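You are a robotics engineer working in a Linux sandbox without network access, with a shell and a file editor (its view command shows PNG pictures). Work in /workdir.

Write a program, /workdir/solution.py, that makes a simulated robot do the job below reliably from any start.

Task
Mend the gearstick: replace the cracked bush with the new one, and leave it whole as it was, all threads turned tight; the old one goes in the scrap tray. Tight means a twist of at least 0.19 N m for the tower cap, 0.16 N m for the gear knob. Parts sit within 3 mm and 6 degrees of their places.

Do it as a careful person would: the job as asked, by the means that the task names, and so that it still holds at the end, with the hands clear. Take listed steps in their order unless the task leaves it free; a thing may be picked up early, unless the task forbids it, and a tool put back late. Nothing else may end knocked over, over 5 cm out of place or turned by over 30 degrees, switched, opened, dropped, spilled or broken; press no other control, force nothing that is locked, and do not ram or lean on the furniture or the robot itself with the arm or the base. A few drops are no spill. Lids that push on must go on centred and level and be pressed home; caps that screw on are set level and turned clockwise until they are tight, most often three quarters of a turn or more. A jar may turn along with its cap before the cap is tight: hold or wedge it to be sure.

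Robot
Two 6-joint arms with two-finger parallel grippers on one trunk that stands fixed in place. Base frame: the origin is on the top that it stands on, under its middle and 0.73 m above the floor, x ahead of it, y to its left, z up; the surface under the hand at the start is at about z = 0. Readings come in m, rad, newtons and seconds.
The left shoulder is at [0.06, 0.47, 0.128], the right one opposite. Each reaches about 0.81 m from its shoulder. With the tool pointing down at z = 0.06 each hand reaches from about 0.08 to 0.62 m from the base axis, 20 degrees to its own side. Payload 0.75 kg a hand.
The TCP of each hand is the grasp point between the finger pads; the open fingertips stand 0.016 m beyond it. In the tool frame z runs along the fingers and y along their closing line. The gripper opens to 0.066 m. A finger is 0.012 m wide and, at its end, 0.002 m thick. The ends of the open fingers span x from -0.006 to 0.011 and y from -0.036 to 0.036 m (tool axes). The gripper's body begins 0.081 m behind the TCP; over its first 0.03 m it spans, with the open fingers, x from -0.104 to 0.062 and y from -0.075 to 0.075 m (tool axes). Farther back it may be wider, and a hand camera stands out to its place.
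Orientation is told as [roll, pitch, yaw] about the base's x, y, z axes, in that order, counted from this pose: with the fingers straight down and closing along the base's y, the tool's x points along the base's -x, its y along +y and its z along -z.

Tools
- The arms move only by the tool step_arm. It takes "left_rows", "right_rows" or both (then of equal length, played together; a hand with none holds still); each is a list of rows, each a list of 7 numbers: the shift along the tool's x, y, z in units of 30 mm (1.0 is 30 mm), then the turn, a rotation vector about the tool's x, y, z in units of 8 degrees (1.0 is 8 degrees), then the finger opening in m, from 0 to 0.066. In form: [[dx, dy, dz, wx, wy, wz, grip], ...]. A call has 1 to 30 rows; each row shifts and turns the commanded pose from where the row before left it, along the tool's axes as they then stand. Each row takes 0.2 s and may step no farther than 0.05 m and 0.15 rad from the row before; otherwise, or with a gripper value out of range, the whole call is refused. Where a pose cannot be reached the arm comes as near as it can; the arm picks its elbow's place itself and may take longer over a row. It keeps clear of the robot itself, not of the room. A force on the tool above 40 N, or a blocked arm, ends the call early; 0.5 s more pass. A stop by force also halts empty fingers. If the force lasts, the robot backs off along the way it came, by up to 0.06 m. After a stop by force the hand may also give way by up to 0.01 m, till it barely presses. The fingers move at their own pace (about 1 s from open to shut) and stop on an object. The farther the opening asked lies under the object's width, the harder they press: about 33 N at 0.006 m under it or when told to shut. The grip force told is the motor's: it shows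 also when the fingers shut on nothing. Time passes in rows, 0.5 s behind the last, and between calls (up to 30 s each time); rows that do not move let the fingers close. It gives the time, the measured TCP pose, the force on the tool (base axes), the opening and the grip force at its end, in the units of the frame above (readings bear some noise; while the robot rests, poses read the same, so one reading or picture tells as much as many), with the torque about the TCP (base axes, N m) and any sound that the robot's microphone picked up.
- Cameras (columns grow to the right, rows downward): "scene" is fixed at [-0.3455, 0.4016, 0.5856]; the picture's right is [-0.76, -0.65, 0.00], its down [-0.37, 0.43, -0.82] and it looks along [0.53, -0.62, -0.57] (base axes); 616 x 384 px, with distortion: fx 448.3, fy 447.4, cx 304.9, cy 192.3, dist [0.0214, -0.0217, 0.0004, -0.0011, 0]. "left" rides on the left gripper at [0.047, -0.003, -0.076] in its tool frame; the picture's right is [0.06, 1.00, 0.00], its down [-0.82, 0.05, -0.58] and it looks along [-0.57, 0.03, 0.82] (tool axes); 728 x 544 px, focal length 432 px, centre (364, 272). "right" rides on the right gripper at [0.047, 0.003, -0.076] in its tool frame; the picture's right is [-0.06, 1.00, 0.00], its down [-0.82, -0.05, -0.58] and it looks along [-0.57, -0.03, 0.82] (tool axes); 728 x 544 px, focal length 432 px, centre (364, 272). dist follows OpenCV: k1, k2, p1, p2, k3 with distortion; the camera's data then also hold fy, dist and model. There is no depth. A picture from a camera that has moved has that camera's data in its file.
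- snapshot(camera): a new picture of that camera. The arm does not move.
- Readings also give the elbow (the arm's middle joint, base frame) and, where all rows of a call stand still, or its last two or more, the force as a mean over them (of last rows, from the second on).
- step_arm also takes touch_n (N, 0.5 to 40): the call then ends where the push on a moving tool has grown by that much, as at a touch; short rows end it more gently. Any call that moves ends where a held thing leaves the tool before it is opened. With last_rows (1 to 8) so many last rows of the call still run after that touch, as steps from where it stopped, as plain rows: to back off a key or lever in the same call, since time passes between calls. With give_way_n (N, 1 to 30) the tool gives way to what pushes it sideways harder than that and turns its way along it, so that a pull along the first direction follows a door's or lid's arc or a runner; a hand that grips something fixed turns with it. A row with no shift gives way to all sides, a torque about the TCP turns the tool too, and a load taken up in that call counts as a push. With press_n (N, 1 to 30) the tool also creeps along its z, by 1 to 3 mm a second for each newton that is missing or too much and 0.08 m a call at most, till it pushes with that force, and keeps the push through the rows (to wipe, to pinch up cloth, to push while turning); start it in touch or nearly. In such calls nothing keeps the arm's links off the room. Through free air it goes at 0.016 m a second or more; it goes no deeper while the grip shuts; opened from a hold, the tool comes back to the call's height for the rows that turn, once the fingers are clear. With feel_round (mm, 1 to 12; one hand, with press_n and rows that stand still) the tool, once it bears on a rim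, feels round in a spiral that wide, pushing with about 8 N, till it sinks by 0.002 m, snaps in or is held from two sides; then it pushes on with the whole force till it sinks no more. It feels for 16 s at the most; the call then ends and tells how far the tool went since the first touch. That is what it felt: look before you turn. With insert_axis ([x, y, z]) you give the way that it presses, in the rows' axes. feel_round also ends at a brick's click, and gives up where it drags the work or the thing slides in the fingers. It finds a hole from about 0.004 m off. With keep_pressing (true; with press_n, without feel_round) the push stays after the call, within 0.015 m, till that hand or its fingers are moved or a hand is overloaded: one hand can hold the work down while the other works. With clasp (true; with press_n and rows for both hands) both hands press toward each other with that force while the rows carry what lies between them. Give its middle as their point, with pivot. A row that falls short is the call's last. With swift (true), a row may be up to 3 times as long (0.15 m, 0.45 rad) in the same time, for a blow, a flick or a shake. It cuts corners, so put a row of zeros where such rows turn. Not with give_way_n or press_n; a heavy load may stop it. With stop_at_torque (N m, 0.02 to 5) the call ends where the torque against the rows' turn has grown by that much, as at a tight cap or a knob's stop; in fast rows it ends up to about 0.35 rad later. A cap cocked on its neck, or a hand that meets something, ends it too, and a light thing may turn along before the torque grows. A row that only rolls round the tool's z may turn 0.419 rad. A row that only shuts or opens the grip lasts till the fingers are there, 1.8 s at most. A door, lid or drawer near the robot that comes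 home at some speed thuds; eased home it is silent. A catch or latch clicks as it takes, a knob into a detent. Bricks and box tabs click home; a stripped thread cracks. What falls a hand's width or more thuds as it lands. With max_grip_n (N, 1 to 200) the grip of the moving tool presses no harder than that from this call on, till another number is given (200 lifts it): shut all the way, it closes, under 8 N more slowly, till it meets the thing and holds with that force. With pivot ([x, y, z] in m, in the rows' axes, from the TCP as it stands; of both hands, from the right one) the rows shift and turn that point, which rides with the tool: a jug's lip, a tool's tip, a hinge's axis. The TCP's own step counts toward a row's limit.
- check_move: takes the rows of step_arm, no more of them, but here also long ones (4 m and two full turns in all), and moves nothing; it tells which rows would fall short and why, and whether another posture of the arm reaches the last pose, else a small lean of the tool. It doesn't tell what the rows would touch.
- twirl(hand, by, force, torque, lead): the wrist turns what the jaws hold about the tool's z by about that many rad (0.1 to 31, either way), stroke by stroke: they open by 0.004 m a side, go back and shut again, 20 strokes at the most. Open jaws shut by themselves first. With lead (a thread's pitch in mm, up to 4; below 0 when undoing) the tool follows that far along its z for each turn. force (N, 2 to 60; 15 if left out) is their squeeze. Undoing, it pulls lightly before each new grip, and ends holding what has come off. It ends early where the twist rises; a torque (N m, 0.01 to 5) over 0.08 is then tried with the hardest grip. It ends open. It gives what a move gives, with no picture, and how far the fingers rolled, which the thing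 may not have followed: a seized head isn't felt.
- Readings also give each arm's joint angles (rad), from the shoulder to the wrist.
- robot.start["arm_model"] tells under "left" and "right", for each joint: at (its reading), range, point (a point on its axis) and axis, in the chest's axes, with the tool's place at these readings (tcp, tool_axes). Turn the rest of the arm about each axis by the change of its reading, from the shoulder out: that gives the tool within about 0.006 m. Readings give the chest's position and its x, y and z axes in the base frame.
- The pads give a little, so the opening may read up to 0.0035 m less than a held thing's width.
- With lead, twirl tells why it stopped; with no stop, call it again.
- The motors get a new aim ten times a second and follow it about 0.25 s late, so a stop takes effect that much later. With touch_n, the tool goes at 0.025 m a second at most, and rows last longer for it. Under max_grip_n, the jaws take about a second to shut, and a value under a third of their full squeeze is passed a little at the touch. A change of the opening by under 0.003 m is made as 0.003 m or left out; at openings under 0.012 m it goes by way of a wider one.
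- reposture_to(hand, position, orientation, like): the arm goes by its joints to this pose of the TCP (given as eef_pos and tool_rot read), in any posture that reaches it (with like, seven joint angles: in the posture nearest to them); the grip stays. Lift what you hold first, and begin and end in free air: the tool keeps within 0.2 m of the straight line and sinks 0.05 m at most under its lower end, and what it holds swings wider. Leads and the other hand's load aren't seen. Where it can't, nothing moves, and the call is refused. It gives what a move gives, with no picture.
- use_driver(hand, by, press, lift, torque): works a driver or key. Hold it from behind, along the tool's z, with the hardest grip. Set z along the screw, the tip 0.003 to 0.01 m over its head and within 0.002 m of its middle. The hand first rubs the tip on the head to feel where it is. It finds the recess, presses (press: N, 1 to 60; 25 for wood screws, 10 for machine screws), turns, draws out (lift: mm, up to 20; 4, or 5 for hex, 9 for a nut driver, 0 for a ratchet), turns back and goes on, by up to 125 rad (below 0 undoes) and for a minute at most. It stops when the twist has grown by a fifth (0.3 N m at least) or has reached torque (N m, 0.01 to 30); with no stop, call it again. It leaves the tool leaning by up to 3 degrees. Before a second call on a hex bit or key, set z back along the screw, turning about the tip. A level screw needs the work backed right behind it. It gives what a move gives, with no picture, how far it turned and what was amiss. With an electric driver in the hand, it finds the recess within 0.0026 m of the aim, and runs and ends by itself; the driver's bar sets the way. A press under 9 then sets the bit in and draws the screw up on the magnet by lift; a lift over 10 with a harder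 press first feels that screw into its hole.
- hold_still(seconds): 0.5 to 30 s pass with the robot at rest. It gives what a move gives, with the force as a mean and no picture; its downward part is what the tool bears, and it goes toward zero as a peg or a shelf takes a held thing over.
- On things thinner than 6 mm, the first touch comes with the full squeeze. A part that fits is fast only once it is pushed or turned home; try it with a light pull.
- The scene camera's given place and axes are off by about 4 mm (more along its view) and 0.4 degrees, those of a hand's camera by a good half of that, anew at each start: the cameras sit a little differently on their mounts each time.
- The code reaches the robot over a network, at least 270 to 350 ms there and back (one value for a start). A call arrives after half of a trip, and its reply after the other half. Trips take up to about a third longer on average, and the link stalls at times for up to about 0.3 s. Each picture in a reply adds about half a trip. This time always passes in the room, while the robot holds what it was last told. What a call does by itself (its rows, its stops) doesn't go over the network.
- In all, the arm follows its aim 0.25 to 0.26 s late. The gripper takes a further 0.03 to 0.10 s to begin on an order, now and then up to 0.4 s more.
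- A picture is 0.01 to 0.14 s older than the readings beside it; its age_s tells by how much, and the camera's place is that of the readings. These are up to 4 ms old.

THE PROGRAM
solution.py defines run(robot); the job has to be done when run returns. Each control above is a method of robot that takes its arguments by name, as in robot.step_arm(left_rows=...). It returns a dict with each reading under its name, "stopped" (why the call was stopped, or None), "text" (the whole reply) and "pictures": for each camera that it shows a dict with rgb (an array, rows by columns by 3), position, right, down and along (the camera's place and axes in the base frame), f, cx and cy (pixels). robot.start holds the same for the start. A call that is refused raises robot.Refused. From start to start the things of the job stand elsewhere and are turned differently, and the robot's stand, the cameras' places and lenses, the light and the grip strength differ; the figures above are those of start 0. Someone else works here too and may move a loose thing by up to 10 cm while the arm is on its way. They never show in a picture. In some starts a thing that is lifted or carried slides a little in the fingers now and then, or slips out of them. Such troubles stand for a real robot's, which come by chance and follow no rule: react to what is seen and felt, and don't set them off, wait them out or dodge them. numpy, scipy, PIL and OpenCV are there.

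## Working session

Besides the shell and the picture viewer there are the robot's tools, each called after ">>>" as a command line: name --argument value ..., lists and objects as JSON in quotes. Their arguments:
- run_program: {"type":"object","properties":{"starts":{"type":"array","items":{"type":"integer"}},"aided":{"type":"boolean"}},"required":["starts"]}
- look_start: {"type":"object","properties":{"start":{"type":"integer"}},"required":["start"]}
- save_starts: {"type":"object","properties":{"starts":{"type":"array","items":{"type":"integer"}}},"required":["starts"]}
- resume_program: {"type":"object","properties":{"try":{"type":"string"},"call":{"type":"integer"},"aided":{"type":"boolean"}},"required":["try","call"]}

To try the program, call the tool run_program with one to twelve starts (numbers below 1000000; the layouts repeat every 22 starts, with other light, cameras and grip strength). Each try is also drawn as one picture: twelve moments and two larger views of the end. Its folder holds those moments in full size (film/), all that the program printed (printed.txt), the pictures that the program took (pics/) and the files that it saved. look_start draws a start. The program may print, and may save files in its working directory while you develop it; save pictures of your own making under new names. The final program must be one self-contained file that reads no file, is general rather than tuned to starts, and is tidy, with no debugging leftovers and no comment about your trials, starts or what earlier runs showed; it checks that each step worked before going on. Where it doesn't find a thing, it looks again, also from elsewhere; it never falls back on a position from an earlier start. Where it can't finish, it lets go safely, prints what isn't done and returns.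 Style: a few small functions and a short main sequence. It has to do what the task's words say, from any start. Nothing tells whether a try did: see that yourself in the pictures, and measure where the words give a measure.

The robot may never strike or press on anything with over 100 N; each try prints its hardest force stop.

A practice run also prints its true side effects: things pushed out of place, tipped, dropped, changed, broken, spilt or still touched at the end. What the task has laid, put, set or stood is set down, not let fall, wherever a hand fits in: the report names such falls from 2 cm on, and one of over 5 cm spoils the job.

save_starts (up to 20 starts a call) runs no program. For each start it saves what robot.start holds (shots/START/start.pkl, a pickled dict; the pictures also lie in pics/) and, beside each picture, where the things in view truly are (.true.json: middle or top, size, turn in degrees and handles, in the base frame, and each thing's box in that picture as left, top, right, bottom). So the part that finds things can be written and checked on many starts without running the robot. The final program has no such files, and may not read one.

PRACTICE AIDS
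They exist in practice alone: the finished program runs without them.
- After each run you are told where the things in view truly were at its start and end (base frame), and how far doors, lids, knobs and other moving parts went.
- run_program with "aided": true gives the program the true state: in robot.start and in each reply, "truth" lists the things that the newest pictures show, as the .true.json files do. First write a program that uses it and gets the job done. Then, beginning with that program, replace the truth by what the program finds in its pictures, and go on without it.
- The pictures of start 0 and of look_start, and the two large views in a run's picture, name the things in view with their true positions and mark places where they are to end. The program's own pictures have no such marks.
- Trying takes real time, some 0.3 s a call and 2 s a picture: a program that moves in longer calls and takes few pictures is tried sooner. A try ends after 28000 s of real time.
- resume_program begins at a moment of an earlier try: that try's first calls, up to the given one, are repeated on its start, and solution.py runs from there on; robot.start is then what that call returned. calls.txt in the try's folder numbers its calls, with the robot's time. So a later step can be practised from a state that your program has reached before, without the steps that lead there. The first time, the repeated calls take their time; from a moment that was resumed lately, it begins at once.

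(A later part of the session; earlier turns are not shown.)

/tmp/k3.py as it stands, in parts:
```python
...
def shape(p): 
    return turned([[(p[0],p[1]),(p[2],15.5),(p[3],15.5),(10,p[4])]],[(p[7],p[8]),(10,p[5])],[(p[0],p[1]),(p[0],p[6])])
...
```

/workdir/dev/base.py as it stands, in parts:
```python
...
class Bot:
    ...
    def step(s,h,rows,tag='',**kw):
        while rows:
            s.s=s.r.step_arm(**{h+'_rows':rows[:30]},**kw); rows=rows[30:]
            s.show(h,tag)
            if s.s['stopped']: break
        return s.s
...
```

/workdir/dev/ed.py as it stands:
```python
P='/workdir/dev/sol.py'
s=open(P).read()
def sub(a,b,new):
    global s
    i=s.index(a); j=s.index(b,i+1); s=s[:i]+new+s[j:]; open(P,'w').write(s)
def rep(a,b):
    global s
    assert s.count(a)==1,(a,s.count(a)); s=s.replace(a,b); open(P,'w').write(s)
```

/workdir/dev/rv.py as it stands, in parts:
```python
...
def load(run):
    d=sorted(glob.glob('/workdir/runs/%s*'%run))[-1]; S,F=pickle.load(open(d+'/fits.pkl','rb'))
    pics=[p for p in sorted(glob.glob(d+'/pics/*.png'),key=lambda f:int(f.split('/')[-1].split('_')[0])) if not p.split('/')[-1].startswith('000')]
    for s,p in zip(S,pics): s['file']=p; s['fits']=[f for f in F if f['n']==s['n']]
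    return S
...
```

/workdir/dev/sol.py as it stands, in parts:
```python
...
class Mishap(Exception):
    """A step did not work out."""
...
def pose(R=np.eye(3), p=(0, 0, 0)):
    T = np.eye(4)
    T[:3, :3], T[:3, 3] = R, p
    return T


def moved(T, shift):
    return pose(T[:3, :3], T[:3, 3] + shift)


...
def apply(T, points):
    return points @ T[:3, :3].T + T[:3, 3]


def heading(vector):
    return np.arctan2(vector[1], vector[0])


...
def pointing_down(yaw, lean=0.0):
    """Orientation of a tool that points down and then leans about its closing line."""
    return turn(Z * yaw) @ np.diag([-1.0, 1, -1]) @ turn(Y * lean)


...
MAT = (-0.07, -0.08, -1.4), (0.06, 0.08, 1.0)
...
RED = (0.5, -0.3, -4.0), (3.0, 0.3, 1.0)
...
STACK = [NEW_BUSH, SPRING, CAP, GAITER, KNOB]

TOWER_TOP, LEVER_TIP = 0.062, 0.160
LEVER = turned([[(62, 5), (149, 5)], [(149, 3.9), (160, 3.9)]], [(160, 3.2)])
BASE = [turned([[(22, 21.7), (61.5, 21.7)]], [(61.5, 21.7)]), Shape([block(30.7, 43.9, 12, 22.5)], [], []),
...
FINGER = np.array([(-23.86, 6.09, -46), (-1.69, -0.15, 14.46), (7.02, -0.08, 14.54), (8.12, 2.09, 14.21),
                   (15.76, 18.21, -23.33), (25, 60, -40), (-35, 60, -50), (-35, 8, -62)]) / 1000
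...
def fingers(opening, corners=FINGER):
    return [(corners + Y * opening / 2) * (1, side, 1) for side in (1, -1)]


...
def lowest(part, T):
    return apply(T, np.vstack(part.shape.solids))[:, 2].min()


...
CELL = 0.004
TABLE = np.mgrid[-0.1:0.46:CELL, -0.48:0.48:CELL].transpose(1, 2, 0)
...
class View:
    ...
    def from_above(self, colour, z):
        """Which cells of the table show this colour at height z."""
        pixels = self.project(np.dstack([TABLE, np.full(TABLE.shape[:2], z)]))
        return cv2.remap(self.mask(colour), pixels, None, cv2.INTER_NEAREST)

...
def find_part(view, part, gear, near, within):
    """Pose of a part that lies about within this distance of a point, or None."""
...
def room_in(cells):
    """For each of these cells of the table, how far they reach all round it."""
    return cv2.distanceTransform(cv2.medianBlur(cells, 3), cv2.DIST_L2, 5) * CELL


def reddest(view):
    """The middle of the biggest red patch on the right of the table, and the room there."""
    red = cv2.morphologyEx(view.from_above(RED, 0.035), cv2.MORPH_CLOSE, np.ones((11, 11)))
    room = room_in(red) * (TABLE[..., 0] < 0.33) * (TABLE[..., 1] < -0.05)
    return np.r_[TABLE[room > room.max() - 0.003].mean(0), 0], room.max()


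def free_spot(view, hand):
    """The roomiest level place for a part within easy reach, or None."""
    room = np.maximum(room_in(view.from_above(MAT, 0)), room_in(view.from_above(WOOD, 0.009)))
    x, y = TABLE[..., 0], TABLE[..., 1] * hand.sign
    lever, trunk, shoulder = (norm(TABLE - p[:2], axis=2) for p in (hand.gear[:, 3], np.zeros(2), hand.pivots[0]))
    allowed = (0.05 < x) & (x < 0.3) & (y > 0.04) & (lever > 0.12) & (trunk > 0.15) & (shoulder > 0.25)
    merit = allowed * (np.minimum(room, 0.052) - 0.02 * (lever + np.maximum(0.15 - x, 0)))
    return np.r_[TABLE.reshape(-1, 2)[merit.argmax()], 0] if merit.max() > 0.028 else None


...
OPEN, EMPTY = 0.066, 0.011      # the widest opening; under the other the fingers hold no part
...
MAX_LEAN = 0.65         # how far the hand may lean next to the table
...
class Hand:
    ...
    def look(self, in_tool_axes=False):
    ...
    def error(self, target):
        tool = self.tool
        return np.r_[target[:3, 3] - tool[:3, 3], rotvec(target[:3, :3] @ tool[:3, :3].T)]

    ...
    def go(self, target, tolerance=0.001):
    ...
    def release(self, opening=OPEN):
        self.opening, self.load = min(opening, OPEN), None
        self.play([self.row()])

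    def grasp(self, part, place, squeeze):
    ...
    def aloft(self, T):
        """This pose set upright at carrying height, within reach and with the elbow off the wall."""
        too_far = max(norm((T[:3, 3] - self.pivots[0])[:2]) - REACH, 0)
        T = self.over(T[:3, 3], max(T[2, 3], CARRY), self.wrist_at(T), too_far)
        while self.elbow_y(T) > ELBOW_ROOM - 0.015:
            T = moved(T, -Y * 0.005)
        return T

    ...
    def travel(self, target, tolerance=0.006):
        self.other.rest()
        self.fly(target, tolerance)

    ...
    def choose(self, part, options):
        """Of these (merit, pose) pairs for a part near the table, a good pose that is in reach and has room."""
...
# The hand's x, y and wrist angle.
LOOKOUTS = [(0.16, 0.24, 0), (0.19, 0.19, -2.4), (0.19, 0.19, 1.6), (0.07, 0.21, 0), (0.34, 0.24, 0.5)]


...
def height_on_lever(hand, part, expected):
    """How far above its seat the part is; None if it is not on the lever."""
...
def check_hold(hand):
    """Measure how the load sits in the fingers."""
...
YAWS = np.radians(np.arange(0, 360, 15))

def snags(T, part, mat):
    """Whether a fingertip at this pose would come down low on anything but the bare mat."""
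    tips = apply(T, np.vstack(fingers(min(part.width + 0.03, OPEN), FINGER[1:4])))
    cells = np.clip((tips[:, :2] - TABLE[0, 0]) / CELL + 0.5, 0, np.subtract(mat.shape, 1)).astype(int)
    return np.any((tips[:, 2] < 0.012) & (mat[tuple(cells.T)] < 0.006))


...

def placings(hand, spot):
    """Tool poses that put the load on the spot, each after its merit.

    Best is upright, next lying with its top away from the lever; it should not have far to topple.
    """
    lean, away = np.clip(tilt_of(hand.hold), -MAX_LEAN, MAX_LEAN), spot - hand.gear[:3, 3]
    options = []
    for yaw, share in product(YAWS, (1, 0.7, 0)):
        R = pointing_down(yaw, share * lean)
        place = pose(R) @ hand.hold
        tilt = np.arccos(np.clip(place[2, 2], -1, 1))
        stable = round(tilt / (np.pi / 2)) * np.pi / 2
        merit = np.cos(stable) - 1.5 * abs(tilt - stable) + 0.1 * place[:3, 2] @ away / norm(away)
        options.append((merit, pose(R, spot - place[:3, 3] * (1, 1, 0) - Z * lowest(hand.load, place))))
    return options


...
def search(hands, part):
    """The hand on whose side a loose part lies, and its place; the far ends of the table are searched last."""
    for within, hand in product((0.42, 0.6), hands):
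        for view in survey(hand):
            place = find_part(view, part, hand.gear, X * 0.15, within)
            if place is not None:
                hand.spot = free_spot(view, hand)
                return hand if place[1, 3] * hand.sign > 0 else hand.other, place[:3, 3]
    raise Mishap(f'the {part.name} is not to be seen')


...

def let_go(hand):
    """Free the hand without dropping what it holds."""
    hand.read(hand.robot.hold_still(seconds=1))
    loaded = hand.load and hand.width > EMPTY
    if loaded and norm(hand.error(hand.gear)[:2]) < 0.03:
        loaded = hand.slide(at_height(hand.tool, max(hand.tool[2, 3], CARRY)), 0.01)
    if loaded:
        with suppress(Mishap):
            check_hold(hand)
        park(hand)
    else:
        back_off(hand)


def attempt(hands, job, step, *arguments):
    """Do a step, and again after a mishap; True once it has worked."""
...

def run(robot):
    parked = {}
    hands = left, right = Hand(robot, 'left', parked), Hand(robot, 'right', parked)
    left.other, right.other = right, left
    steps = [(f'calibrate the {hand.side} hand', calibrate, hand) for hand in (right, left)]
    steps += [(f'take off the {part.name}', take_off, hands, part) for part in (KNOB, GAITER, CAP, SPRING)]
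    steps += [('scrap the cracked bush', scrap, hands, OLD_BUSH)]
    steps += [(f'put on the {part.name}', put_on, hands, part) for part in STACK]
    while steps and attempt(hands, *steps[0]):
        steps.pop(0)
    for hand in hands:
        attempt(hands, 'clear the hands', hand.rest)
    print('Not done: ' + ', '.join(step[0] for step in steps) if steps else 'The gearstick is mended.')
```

```bash
cd /workdir/dev; cat > /tmp/e.py <<'EOF'
from ed import *
sub('def reddest(view):','def free_spot(view, hand):','''def cells_at(points):
    return tuple(np.clip((points[..., :2] - TABLE[0, 0]) / CELL + 0.5, 0, np.subtract(TABLE.shape[:2], 1)).astype(int).T)


def room_in_tray(view):
    red = cv2.morphologyEx(view.from_above(RED, TRAY_RIM), cv2.MORPH_CLOSE, np.ones((11, 11)))
    return room_in(red) * (TABLE[..., 0] < 0.33) * (TABLE[..., 1] < -0.05)


def reddest(view):
    """The middle of the biggest red patch on the right of the table, and the room there."""
    room = room_in_tray(view)
    return np.r_[TABLE[room > room.max() - 0.003].mean(0), 0], room.max()


def relief(view, part, place):
    """For each cell round a part that lies in the tray or on the mat, how high a finger has to stay there."""
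    tray = room_in_tray(view)
    if tray.max() > 0.026 and tray[cells_at(place[:3, 3])] > 0.008:
        return TRAY_RIM * (tray < 0.005)
    return 0.012 * (room_in(view.from_above(MAT, 0)) < 0.006) * (lowest(part, place) < 0.006)


''')
rep('''TOWER_TOP, LEVER_TIP = 0.062, 0.160
''','''TRAY_RIM, TOWER_TOP, LEVER_TIP = 0.035, 0.062, 0.160
''')
sub('def snags(T, part, mat):','def placings(hand, spot):','''def opening_for(part, place, T):
    """An opening that leaves a centimetre on each side of the part."""
    return min(np.ptp(apply(place, np.vstack(part.shape.solids)) @ T[:3, 1]) + 0.02, OPEN)


def snag(T, opening, heights):
    """The height of the highest thing that the fingers would come down on at this pose."""
    edges = np.linspace(FINGER[1:4], FINGER[[0, 4, 4]], 12).reshape(-1, 3)
    points = apply(T, np.vstack(fingers(opening, edges)))
    under = heights[cells_at(points)]
    return np.max(under * (points[:, 2] < under))


def grasps(part, place, heights=np.zeros(TABLE.shape[:2])):
    """Tool poses that close across a part or on its ends, each after its merit: best is down the part's axis."""
    axis = place[:3, 2] if abs(place[2, 2]) < 0.99 else Z * np.sign(place[2, 2])
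    leans = {0, 0.3, MAX_LEAN, min(np.arccos(axis[2]), MAX_LEAN)}
    middle, options = apply(place, Z * part.bulk), []
    for yaw, lean in product(YAWS + heading(axis), leans | {-lean for lean in leans}):
        R = pointing_down(yaw, lean)
        aligned, end_on = -R[:, 2] @ axis, abs(R[:, 1] @ axis)
        off_table = (lowest(part, place) + 0.021 - middle[2]) / np.cos(lean)
        T = pose(R, middle - R[:, 2] * (part.grip - part.bulk if aligned > 0.97 else max(0.007, off_table)))
        if not 0.08 < end_on < 0.97 and (obstacle := snag(T, opening_for(part, place, T), heights)) < TRAY_RIM:
            options.append((aligned - 0.2 * end_on - (obstacle > 0), T))
    return options


def approach(hand, part, middle):
    """Go to just before a loose part, looking till two views agree on how it lies; returns its pose."""
    hand.travel(hand.choose(part, grasps(part, pose(p=middle))) @ pose(p=-Z * 0.07), 0.004)
    view = hand.look()
    place = find_part(view, part, hand.gear, middle, 0.14)
    for _ in range(4):
        if place is None or lowest(part, place) < -0.007:
            break
        hand.travel(hand.choose(part, grasps(part, place, relief(view, part, place))) @ pose(p=-Z * 0.045), 0.004)
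        before, place = place, find_part(hand.look(), part, hand.gear, apply(place, Z * part.bulk), 0.04)
        if place is not None and place[:3, 2] @ before[:3, 2] > 0.98 and norm((place - before)[:3, 3]) < 0.012:
            return place
    raise Mishap(f'the {part.name} is not as it was seen')


def pick_up(hand, part, middle):
    hand.release(part.width + 0.03)
    place = approach(hand, part, middle)
    target = min((T for _, T in grasps(part, place)), key=lambda T: norm(hand.error(T)[3:]))
    if norm(hand.error(target)[3:]) > 0.3:
        raise Mishap(f'the {part.name} lies otherwise than it seemed')
    hand.release(opening_for(part, place, target))
    hand.go(target @ pose(p=-Z * 0.012), 0.002)
    hand.go(target)
    hand.grasp(part, place, part.squeeze)
    hand.parked.pop(part, None)
    hand.go(moved(hand.tool, Z * 0.04), 0.006)
    check_hold(hand)


''')
rep('''LOOKOUTS = [(0.16, 0.24, 0), (0.19, 0.19, -2.4), (0.19, 0.19, 1.6), (0.07, 0.21, 0), (0.34, 0.24, 0.5)]
''','''LOOKOUTS = [(0.16, 0.24, 0), (0.19, 0.19, -2.4), (0.19, 0.19, 1.6), (0.07, 0.21, 0), (0.34, 0.24, 0.5),
            (0.34, 0.31, 0.8), (0.42, 0.39, 1.2)]
''')
rep("product((0.42, 0.6), hands)","product((0.42, 0.75), hands)")
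rep('''def let_go(hand):''','''def check_off(hands, part):
    if height_on_lever(hands[0], part, False) is not None:
        raise Mishap(f'the {part.name} is still on the lever')


def let_go(hand):''')
rep('''def run(robot):''','''def carry_out(hands, steps):
    """Do the steps in their order as far as that goes; returns the jobs that are not done."""
    undone = []
    for k, (job, step, *arguments) in enumerate(steps):
        if not attempt(hands, job, step, *arguments):
            if not (step is scrap and attempt(hands, job, check_off, *arguments)):
                return undone + [later[0] for later in steps[k:]]
            undone.append(job)      # a cracked bush that has gone astray does not stop the mending
    return undone


def run(robot):''')
rep('''    while steps and attempt(hands, *steps[0]):
        steps.pop(0)
''','''    undone = carry_out(hands, steps)
''')
rep("', '.join(step[0] for step in steps) if steps else","', '.join(undone) if undone else")
EOF
PYTHONPATH=. python3 /tmp/e.py; awk 'length>120{print FILENAME": "FNR}' sol.py
cat > mkres <<'EOF'
#!/usr/bin/env python3
"""mkres start first_step 'parts on lever' : solution.py for resume_program"""
import sys,pickle,os,numpy as np
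os.system('/workdir/dev/mk')
S=pickle.load(open('/workdir/shots/%s/start.pkl'%sys.argv[1],'rb'))
def plain(x): return {k:plain(v) for k,v in x.items()} if isinstance(x,dict) else np.asarray(x).tolist()
open('/workdir/solution.py','a').write('''
MODEL=%r; FIRST=%s; NOW=%s; UPTO=%s
_run2=run; _insp=inspect; _co=carry_out
def inspect(h,parts,*a,**k): return _insp(h,NOW if parts is STACK else parts,*a,**k)
def carry_out(hands,steps):
    for h in hands: h.release(); h.go(h.aloft(h.tool),0.01)
    return _co(hands,steps[:2]+steps[FIRST:UPTO])
def run(robot):
    class R:
        Refused=robot.Refused
        def __getattr__(s,k): return getattr(robot,k)
    r=R(); st=dict(robot.hold_still(seconds=0.5)); st['arm_model']=MODEL
    st['pictures']={c:robot.snapshot(camera=c)['pictures'][c] for c in ('left','right')}
    r.start=st; ST['n']+=3; SHOTS.extend([dict(n=-9,side='',load=None)]*2); _run2(r)
'''%(plain(S['arm_model']),sys.argv[2],sys.argv[3],sys.argv[4] if len(sys.argv)>4 else None))
EOF
chmod +x mkres; ./mkres 2009 6 "[]" 7; sed -n '372,384p' ../runs/062_start2009/calls.txt | tr '\n' ';'; grep -n hold_still ../runs/062_start200[69]/calls.txt | head -3
```

```text
sol.py: 395
372 578.0 s step_arm;373 581.1 s step_arm;374 583.4 s step_arm;375 583.7 s snapshot;376 588.2 s check_move;377 589.5 s step_arm;378 589.8 s snapshot;379 594.6 s hold_still;380 596.3 s step_arm;381 598.7 s step_arm;382 599.7 s step_arm;383 603.0 s step_arm;384 605.8 s step_arm;../runs/062_start2006/calls.txt:98:98 168.7 s hold_still
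../runs/062_start2009/calls.txt:342:342 528.3 s hold_still
../runs/062_start2009/calls.txt:379:379 594.6 s hold_still
```

```bash
cd /workdir; wc -l dev/sol.py; sed -n 1,420p dev/sol.py
```

```text
1195 dev/sol.py
"""Mend the gearstick: take it apart, scrap the cracked bush, fit the new one and build it up again.

Things are found by their colour and measured by fitting their outlines to the edges in a hand camera's
picture. Such fits also tell each hand how far its own readings are off. Shapes are written in millimetres,
all other lengths in metres.
"""
from collections import namedtuple
from contextlib import suppress
from dataclasses import dataclass, replace
from itertools import product

import cv2
import numpy as np
from numpy.linalg import inv, norm
from scipy.spatial.transform import Rotation


class Mishap(Exception):
    """A step did not work out."""


# ---------------------------------------------------------------- geometry

X, Y, Z = np.eye(3)


def turn(vector):
    return Rotation.from_rotvec(vector).as_matrix()


def rotvec(R):
    return Rotation.from_matrix(R).as_rotvec()


def pose(R=np.eye(3), p=(0, 0, 0)):
    T = np.eye(4)
    T[:3, :3], T[:3, 3] = R, p
    return T


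def moved(T, shift):
    return pose(T[:3, :3], T[:3, 3] + shift)


def at_height(T, z):
    return moved(T, Z * (z - T[2, 3]))


def apply(T, points):
    return points @ T[:3, :3].T + T[:3, 3]


def heading(vector):
    return np.arctan2(vector[1], vector[0])


def wrap(angle):
    return (angle + np.pi) % (2 * np.pi) - np.pi


def pointing_down(yaw, lean=0.0):
    """Orientation of a tool that points down and then leans about its closing line."""
    return turn(Z * yaw) @ np.diag([-1.0, 1, -1]) @ turn(Y * lean)


def tilt_of(hold):
    """How far the tool has to lean for a part with this pose in tool axes to be upright."""
    return np.arctan2(hold[0, 2], -hold[2, 2])


# ---------------------------------------------------------------- what the things look like

Shape = namedtuple('Shape', 'solids tops bottoms')      # convex bodies; flat faces seen from above; from below


def lathe(*profile):
    """Points of a round body with these (height, radius) pairs."""
    a = np.linspace(0, 2 * np.pi, 48, endpoint=False)
    return np.vstack([np.c_[r * np.cos(a), r * np.sin(a), np.full_like(a, z)] for z, r in profile]) / 1000


def block(x, y, *heights):
    return np.array(list(product((-x, x), (-y, y), heights))) / 1000


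def turned(solids, tops=(), bottoms=()):
    return Shape([lathe(*s) for s in solids], [lathe(t) for t in tops], [lathe(b) for b in bottoms])


def raised(shape, z, floor):
    """The shape lifted by z, less what is sunk below floor."""
    return Shape(*([np.maximum(body + Z * z, (-1, -1, floor)) for body in group] for group in shape))


# Colours: bounds on log(red / green), log(blue / green) and log(green), each less that of the table's mat.
MAT = (-0.07, -0.08, -1.4), (0.06, 0.08, 1.0)
WOOD = (0.2, -0.6, -1.4), (0.48, -0.08, 1.0)
PALE = (0.06, -0.05, -0.6), (0.21, 0.17, 2.0)
BLACK = (0.06, -0.05, -4.0), (0.25, 0.2, -0.45)
RED = (0.5, -0.3, -4.0), (3.0, 0.3, 1.0)
NAVY = (-0.2, 0.14, -2.0), (0.04, 0.38, 0.6)
BLUE = (-1.5, 0.4, -4.0), (-0.1, 2.0, 1.0)


@dataclass(frozen=True, eq=False)
class Part:
    name: str
    colour: tuple
    shape: Shape            # about its middle, z up
    seat: float             # height of its middle on the gearstick
    width: float
    grip: float             # the TCP is this far above its middle when it is held
    squeeze: float          # N
    pitch: float = 0.0      # of its thread
    thread: float = 0.0     # how far it rises on the thread
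    lying: float = np.pi / 2    # its tilt when it has fallen over
    bulk: float = 0.0       # how far above its middle the middle of its outline is
    slack: float = 0.002    # how exactly its height on the lever can be seen


BUSH = turned([[(-10, 15), (-9.3, 15.5), (9.6, 15.5), (10, 14.7)]], [(9.7, 15.3), (10, 5.55)], [(-10, 15), (-10, 13.3)])
OLD_BUSH = Part('cracked bush', WOOD, BUSH, 0.064, 0.031, 0.018, 20)
NEW_BUSH = Part('new bush', PALE, BUSH, 0.064, 0.031, 0.016, 20)
SPRING = Part('spring', BLUE, turned([[(-8, 7.8), (-7, 8.8), (7, 8.8), (8, 7.8)]], [(7, 6)], [(-7, 6)]),
              0.082, 0.018, 0.011, 12, slack=0.004)
CAP = Part('tower cap', PALE, turned([[(-22.5, 26.4), (13.6, 26.4), (17, 25.3)], [(17, 12), (22, 12)]],
                                     [(17, 25.3), (22, 12), (22, 6.6)], [(-22.5, 26.4), (-22.5, 22)]),
           0.077, 0.053, 0.010, 25, pitch=0.002, thread=0.007)
FOLDS = [[(-19, 21.7), (-12, 21.7)], [(-12, 16), (-4.8, 20), (-0.6, 14.2)], [(-0.6, 14.2), (3.4, 16.4), (7.2, 10.4)],
         [(7.2, 10.4), (10.7, 12.7), (13.7, 7.9)], [(13.7, 7.9), (18.6, 7.9)]]
GAITER = Part('gaiter', BLACK, turned(FOLDS, [(18.6, 5.3)], [(-19, 21.7), (-19, 11.6)]),
              0.113, 0.044, -0.002, 8, lying=2.0, bulk=-0.005)
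KNOB = Part('gear knob', RED, turned([[(-19, 12.5), (-12.5, 13.5)], [(-12.5, 13.5), (-5.5, 16.5), (1.4, 18.7),
                                       (5.4, 19), (13, 16), (16.7, 10.5), (18.3, 3)]], [(13, 16)], [(-19, 12.5)]),
            0.171, 0.038, 0.010, 25, pitch=0.00125, thread=0.008, lying=1.4)
STACK = [NEW_BUSH, SPRING, CAP, GAITER, KNOB]

TRAY_RIM, TOWER_TOP, LEVER_TIP = 0.035, 0.062, 0.160
LEVER = turned([[(62, 5), (149, 5)], [(149, 3.9), (160, 3.9)]], [(160, 3.2)])
BASE = [turned([[(22, 21.7), (61.5, 21.7)]], [(61.5, 21.7)]), Shape([block(30.7, 43.9, 12, 22.5)], [], []),
        Shape([block(55, 75, 0, 12.5)], [block(54.6, 74.6, 12.5)], [])]

# A finger's sharp corners, then the rest of it (tool axes, y from its pad), and the body of the gripper.
FINGER = np.array([(-23.86, 6.09, -46), (-1.69, -0.15, 14.46), (7.02, -0.08, 14.54), (8.12, 2.09, 14.21),
                   (15.76, 18.21, -23.33), (25, 60, -40), (-35, 60, -50), (-35, 8, -62)]) / 1000
GRIPPER = np.mgrid[-0.104:0.07:18j, -0.075:0.075:16j, -0.16:-0.07:7j].reshape(3, -1).T


def fingers(opening, corners=FINGER):
    return [(corners + Y * opening / 2) * (1, side, 1) for side in (1, -1)]


def below(part):
    """The parts that go on the lever before this one."""
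    return STACK[:STACK.index(part)] if part in STACK else []


def lowest(part, T):
    return apply(T, np.vstack(part.shape.solids))[:, 2].min()


def top_of(part):
    return part.seat + np.vstack(part.shape.solids)[:, 2].max()


def lever_above(z):
    return raised(LEVER, 0, z)


def gearstick(parts):
    """Shapes of the gearstick with these parts on it, from the top down."""
    shapes = [raised(part.shape, part.seat, TOWER_TOP) for part in reversed(parts)] + BASE
    first = int(KNOB in parts)
    shapes.insert(first, lever_above(np.vstack(shapes[first].solids)[:, 2].max()))
    return shapes


# ---------------------------------------------------------------- seeing

CELL = 0.004
TABLE = np.mgrid[-0.1:0.46:CELL, -0.48:0.48:CELL].transpose(1, 2, 0)
UPENDED = pose(turn(X * np.pi))
FIXED = 1e-5            # the doubt about what a fit is not to change


def tones_of(rgb):
    r, g, b = cv2.split(np.log(cv2.GaussianBlur(rgb.astype(np.float32), (0, 0), 1.2) + 6))
    return np.dstack([r - g, b - g, g])


def mat_tone(rgb):
    """The colour of the mat, which is the greenest big thing in a view of the table."""
    tones = tones_of(rgb).reshape(-1, 3)
    tones = tones[tones[:, 2] > np.percentile(tones[:, 2], 80) - 1]
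    greenest = np.median(tones[np.argsort(tones[:, :2].sum(1))[:len(tones) // 4]], 0)
    return np.median(tones[(abs(tones - greenest)[:, :2] < 0.08).all(1)], 0)


def best_of(fits):
    return max(fits, key=lambda fit: fit[1])


class View:
    """A picture and the place that it was taken from."""

    def __init__(self, picture, camera, mat):
        self.focal, self.centre = picture['f'], np.array([picture['cx'], picture['cy']]) - 0.5
        self.camera, self.tones = camera, tones_of(picture['rgb']) - mat
        glare = (picture['rgb'].max(2) > 250) & (picture['rgb'].min(2) > 215)
        self.tones[glare, :2] = np.mean(PALE, 0)[:2]        # overexposed white has lost the camera's colour cast
        self.image = cv2.GaussianBlur(np.sqrt(picture['rgb'].astype(np.float32)), (0, 0), 0.7)
        self.hidden = np.zeros(self.image.shape[:2], np.uint8)

    def project(self, points):
        points = (points - self.camera[:3, 3]) @ self.camera[:3, :3]
        return np.float32(points[..., :2] / np.maximum(points[..., 2:], 0.005) * self.focal + self.centre)

    def point_at(self, pixel, z):
        ray = self.camera[:3, :3] @ np.r_[pixel - self.centre, self.focal]
        return self.camera[:3, 3] + ray * (z - self.camera[2, 3]) / ray[2]

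    def silhouette(self, solids, T, grow=0):
        mask = np.zeros_like(self.hidden)
        for body in solids:
            cv2.fillConvexPoly(mask, np.int32(cv2.convexHull(self.project(apply(T, body))) * 8), 1, shift=3)
        return cv2.dilate(mask, None, iterations=grow)

    def mask(self, colour):
        return cv2.inRange(self.tones, *colour) & 1 - self.hidden

    def from_above(self, colour, z):
        """Which cells of the table show this colour at height z."""
        pixels = self.project(np.dstack([TABLE, np.full(TABLE.shape[:2], z)]))
        return cv2.remap(self.mask(colour), pixels, None, cv2.INTER_NEAREST)

    def is_plain(self, face, T):
        """Whether what is seen of a flat face is evenly bright."""
        seen = cv2.erode(self.silhouette([face], T), None, iterations=2) > self.hidden
        return seen.any() and np.ptp(np.percentile(self.tones[seen, 2], (15, 85))) < 0.65

    def stands_out(self, part, T):
        """1 for a part that is seen all round against other colours, less otherwise."""
        ring = self.silhouette(part.shape.solids, T, 7) - self.silhouette(part.shape.solids, T, 2) > self.hidden
        whole = 20 * part.width * self.focal / norm((self.camera - T)[:3, 3])       # pixels in such a ring
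        return (ring.sum() - 0.8 * self.mask(part.colour)[ring].sum()) / max(ring.sum(), whole)

    def rim(self, body, hidden):
        """Visible points along a convex body's outline, each with its outward normal in the picture."""
        corners = cv2.convexHull(self.project(body), returnPoints=False)[:, 0]
        hull = body[np.r_[corners, corners[0]]]
        sides = np.diff(self.project(hull), axis=0)
        length = np.r_[0, np.cumsum(norm(sides, axis=1))]
        along = np.arange(1.5, min(length[-1], 5000), 3)
        points = np.stack([np.interp(along, length, c) for c in hull.T], 1)
        normals = sides[np.searchsorted(length, along) - 1] @ [[0, -1], [1, 0]]
        u, v = np.round(self.project(points)).astype(int).T
        seen = (u > 3) & (v > 3) & (u < hidden.shape[1] - 4) & (v < hidden.shape[0] - 4)
        seen[seen] = hidden[v[seen], u[seen]] == 0
        return np.c_[points, normals / norm(normals, axis=1)[:, None]][seen]

    def outline(self, shapes, T):
        """Visible edge points and normals of shapes of which each hides the later ones."""
        edges, hidden, eye = [], self.hidden, apply(inv(T), self.camera[:3, 3])
        for solids, tops, bottoms in shapes:
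            mask = self.silhouette(solids, T)
            inside = cv2.erode(mask, None, iterations=2)
            faces = [f for f in tops if f[0, 2] < eye[2]] + [f for f in bottoms if f[0, 2] > eye[2]]
            edges += [self.rim(apply(T, body), hidden | inside) for body in solids]
            edges += [self.rim(apply(T, face), hidden | 1 - inside) for face in faces]
            hidden = hidden | cv2.dilate(mask, None, iterations=2)
        return np.hsplit(np.vstack(edges), [3])

    def nearest_edges(self, pixels, normals, reach):
        """How many pixels along each normal a clear edge lies, and how strong it is."""
        t = np.arange(-reach - 1, reach + 1.1, 0.5)
        lines = pixels[:, None] + t[:, None] * normals[:, None]
        beside = (normals @ [[0, 1], [-1, 0]])[:, None]
        colours = np.mean([cv2.remap(self.image, np.float32(lines + k * beside), None, cv2.INTER_LINEAR,
                                     borderMode=cv2.BORDER_REPLICATE) for k in (-1.5, 0, 1.5)], 0)
        slope, t = norm(colours[:, 2:] - colours[:, :-2], axis=2), t[2:-2]
        a, b, c = slope[:, :-2], slope[:, 1:-1], slope[:, 2:]
        merit = np.minimum(b, 1.5) * (b >= a) * (b >= c) * np.exp(-(t / reach) ** 2)
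        best = np.arange(len(b)), merit.argmax(1)
        fraction = (a - c)[best] / np.minimum((a + c - 2 * b)[best], -1e-6) / 4
        return t[best[1]] + np.clip(fraction, -0.25, 0.25), b[best] * (merit[best] > 0)

    def fit_from(self, shapes, guess, doubt, reaches):
        T, stiffness = guess, np.diag(1 / np.square(doubt))
        for reach in reaches:
            points, normals = self.outline(shapes, T)
            if len(points) < 15:
                return guess, 0.0
            pixels = self.project(points)
            offset, strength = self.nearest_edges(pixels, normals, reach)
            pull = np.stack([((self.project(points + 1e-3 * e) - pixels) * normals).sum(1) for e in (X, Y, Z)], 1)
            J = 1e3 * np.c_[pull, np.cross(points - T[:3, 3], pull)]
            back, x = np.r_[guess[:3, 3] - T[:3, 3], rotvec(guess[:3, :3] @ T[:3, :3].T)], np.zeros(6)
            for scale in np.array([2, 1, 0.6, 0.4, 0.3, 0.25]) * reach:
                weight = np.minimum(strength, 1) / (1 + ((offset - J @ x) / scale) ** 2) ** 2 * 4 / reach ** 2
                x = np.linalg.solve(J.T * weight @ J + stiffness, J.T * weight @ offset + stiffness @ back)
            T = pose(turn(x[3:]) @ T[:3, :3], T[:3, 3] + x[:3])
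        return T, np.mean((abs(offset - J @ x) < 1) * np.minimum(strength / 0.5, 1))

    def fit(self, shapes, guesses, doubt, reaches=(16, 12, 9, 6, 4, 3, 2, 2)):
        """The pose that best lays the shapes' outlines on edges, and the share of them that then lies on one.

        doubt tells how far a guess may be off: along x, y and z, then about them.
        """
        return best_of(self.fit_from(shapes, guess, doubt, reaches) for guess in guesses)

    def fit_part(self, part, guesses, doubt, unlikely=()):
        """The pose of a part, or None, and how well its outline and colour match.

        What comes of an unlikely guess, either way round, counts only if it is clearly better.
        """
        T, score = self.fit([part.shape], guesses, doubt)
        if unlikely:
            other, _ = self.fit([part.shape], unlikely, doubt)
            ends = around(other, 0.002) + around(other @ UPENDED, 0.002) + around(T @ UPENDED, 0.002)
            other, rival = self.fit([part.shape], ends, doubt)
            T, score = (other, rival) if rival > 1.12 * score else (T, score)
        if part is SPRING and apply(inv(T), self.camera[:3, 3])[2] < 0:     # either end of it may be the top
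            T = T @ UPENDED
        area = self.silhouette(part.shape.solids, T) > self.hidden
        coloured = (area & self.mask(part.colour)).sum() / max(area.sum(), 1)
        return (T, score * coloured) if score > max(0.8 - coloured, 0.45) else (None, 0.0)


def around(T, step, axes=(X, Y)):
    """Guesses on a small grid about a pose."""
    return [moved(T, step * np.dot(k, axes)) for k in product((0, -1, 1), repeat=len(axes))]


def find_plate(view):
    """Rough pose of the gearstick's plate, or None."""
    evidence = 1.0 * view.from_above(NAVY, 0.012) - view.from_above(MAT, 0.012) - view.from_above(WOOD, 0.012)
    grid, found = np.mgrid[-30:31, -30:31].transpose(1, 2, 0) * CELL, []
    for yaw in np.radians(np.arange(0, 180, 4)):
        outside = (abs(grid @ turn(Z * yaw)[:2, :2]) - (0.055, 0.075)).max(2)
        kernel = 2.0 * (outside < 0) - (outside < 0.02)
        match = cv2.filter2D(evidence, -1, kernel / abs(kernel).sum(), borderType=cv2.BORDER_CONSTANT)
        match[TABLE[..., 0] > 0.33] = 0
        found.append((match.max(), yaw, *TABLE.reshape(-1, 2)[match.argmax()]))
    score, yaw, x, y = max(found)
    return pose(turn(Z * yaw), (x, y, 0)) if score > 0.35 else None


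def make_out(view, part, pixel):
    """Fit a part at this pixel: standing, or else upside down, aslant or lying, on the table or the board."""
    turns = [np.eye(3), turn(X * np.pi)]
    turns += [turn(Z * k * np.pi / 6) @ turn(X * tilt) for k in range(12) for tilt in (0.45, part.lying)]
    stances = [pose(R, view.point_at(pixel, floor - lowest(part, pose(R)) + R[2, 2] * part.bulk) - R[:, 2] * part.bulk)
               for R in turns for floor in (0.001, 0.01)]
    standing, doubt = around(stances[0], 0.004) + around(stances[1], 0.004), (0.01, 0.01, 0.005, 0.2, 0.2, 0.2)
    T, match = view.fit_part(part, standing, doubt, stances[2:])
    fits = [(T, match)]
    if T is not None and T[2, 2] < 0.5:     # its ribs may have been taken for its outline: come from the outside
        nearer = [moved(U, k * (view.camera - T)[:3, 3]) for U in (T, T @ UPENDED) for k in (0.04, 0.08, 0.12)]
        fits += [view.fit_part(part, [guess], doubt) for U in nearer for guess in around(U, 0.002)]
    fits = [(T, match * view.stands_out(part, T)) for T, match in fits if T is not None and lowest(part, T) < 0.035]
    return best_of(fits + [(None, 0.0)])


def lies_on_ground(view, pixel, radius):
    """Whether it is mostly the mat, the board or the tray that shows round a patch of this size."""
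    ring = cv2.circle(np.zeros_like(view.hidden), np.int32(pixel).tolist(), int(1.5 * radius), 1, 3) > view.hidden
    return ring.any() and (view.mask(MAT) | view.mask(WOOD) | view.mask(RED))[ring].mean() > 0.4


def find_part(view, part, gear, near, within):
    """Pose of a part that lies about within this distance of a point, or None."""
    view.hidden |= view.silhouette([lathe((20, 27), (100, 27), (160, 6)), *BASE[1].solids], gear)
    margin = cv2.distanceTransform(np.pad(1 - view.hidden, 1), cv2.DIST_L2, 5)
    mask = cv2.morphologyEx(view.mask(part.colour), cv2.MORPH_OPEN, np.ones((3, 3)))
    _, _, stats, centres = cv2.connectedComponentsWithStats(mask)
    found = [make_out(view, part, view.project(near)) if within < 0.05 else (None, 0.36)]
    for area, centre in zip(stats[1:, cv2.CC_STAT_AREA], centres[1:]):
        middle = view.point_at(centre, 0.004 + part.width / 2)
        distance = norm(middle - view.camera[:3, 3])
        radius = part.width / 2 * view.focal / distance
        in_view = margin[int(centre[1]), int(centre[0])] > 0.8 * radius and distance < 0.55
        off_robot = middle[0] > -0.07 and norm(middle[:2]) > 0.08 and np.hypot(middle[0], abs(middle[1]) - 0.47) > 0.15
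        if in_view and off_robot and norm(middle - near) < within and 0.25 < area / (np.pi * radius ** 2) < 2.5:
            if norm(middle - gear[:3, 3]) < 0.1 or lies_on_ground(view, centre, radius):
                found.append(make_out(view, part, centre))
    return best_of(found)[0]


def room_in(cells):
    """For each of these cells of the table, how far they reach all round it."""
    return cv2.distanceTransform(cv2.medianBlur(cells, 3), cv2.DIST_L2, 5) * CELL


def cells_at(points):
    return tuple(np.clip((points[..., :2] - TABLE[0, 0]) / CELL + 0.5, 0, np.subtract(TABLE.shape[:2], 1)).astype(int).T)


def room_in_tray(view):
    red = cv2.morphologyEx(view.from_above(RED, TRAY_RIM), cv2.MORPH_CLOSE, np.ones((11, 11)))
    return room_in(red) * (TABLE[..., 0] < 0.33) * (TABLE[..., 1] < -0.05)


def reddest(view):
    """The middle of the biggest red patch on the right of the table, and the room there."""
    room = room_in_tray(view)
    return np.r_[TABLE[room > room.max() - 0.003].mean(0), 0], room.max()


def relief(view, part, place):
    """For each cell round a part that lies in the tray or on the mat, how high a finger has to stay there."""
    tray = room_in_tray(view)
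    if tray.max() > 0.026 and tray[cells_at(place[:3, 3])] > 0.008:
        return TRAY_RIM * (tray < 0.005)
    return 0.012 * (room_in(view.from_above(MAT, 0)) < 0.006) * (lowest(part, place) < 0.006)


def free_spot(view, hand):
    """The roomiest level place for a part within easy reach, or None."""
    room = np.maximum(room_in(view.from_above(MAT, 0)), room_in(view.from_above(WOOD, 0.009)))
    x, y = TABLE[..., 0], TABLE[..., 1] * hand.sign
```

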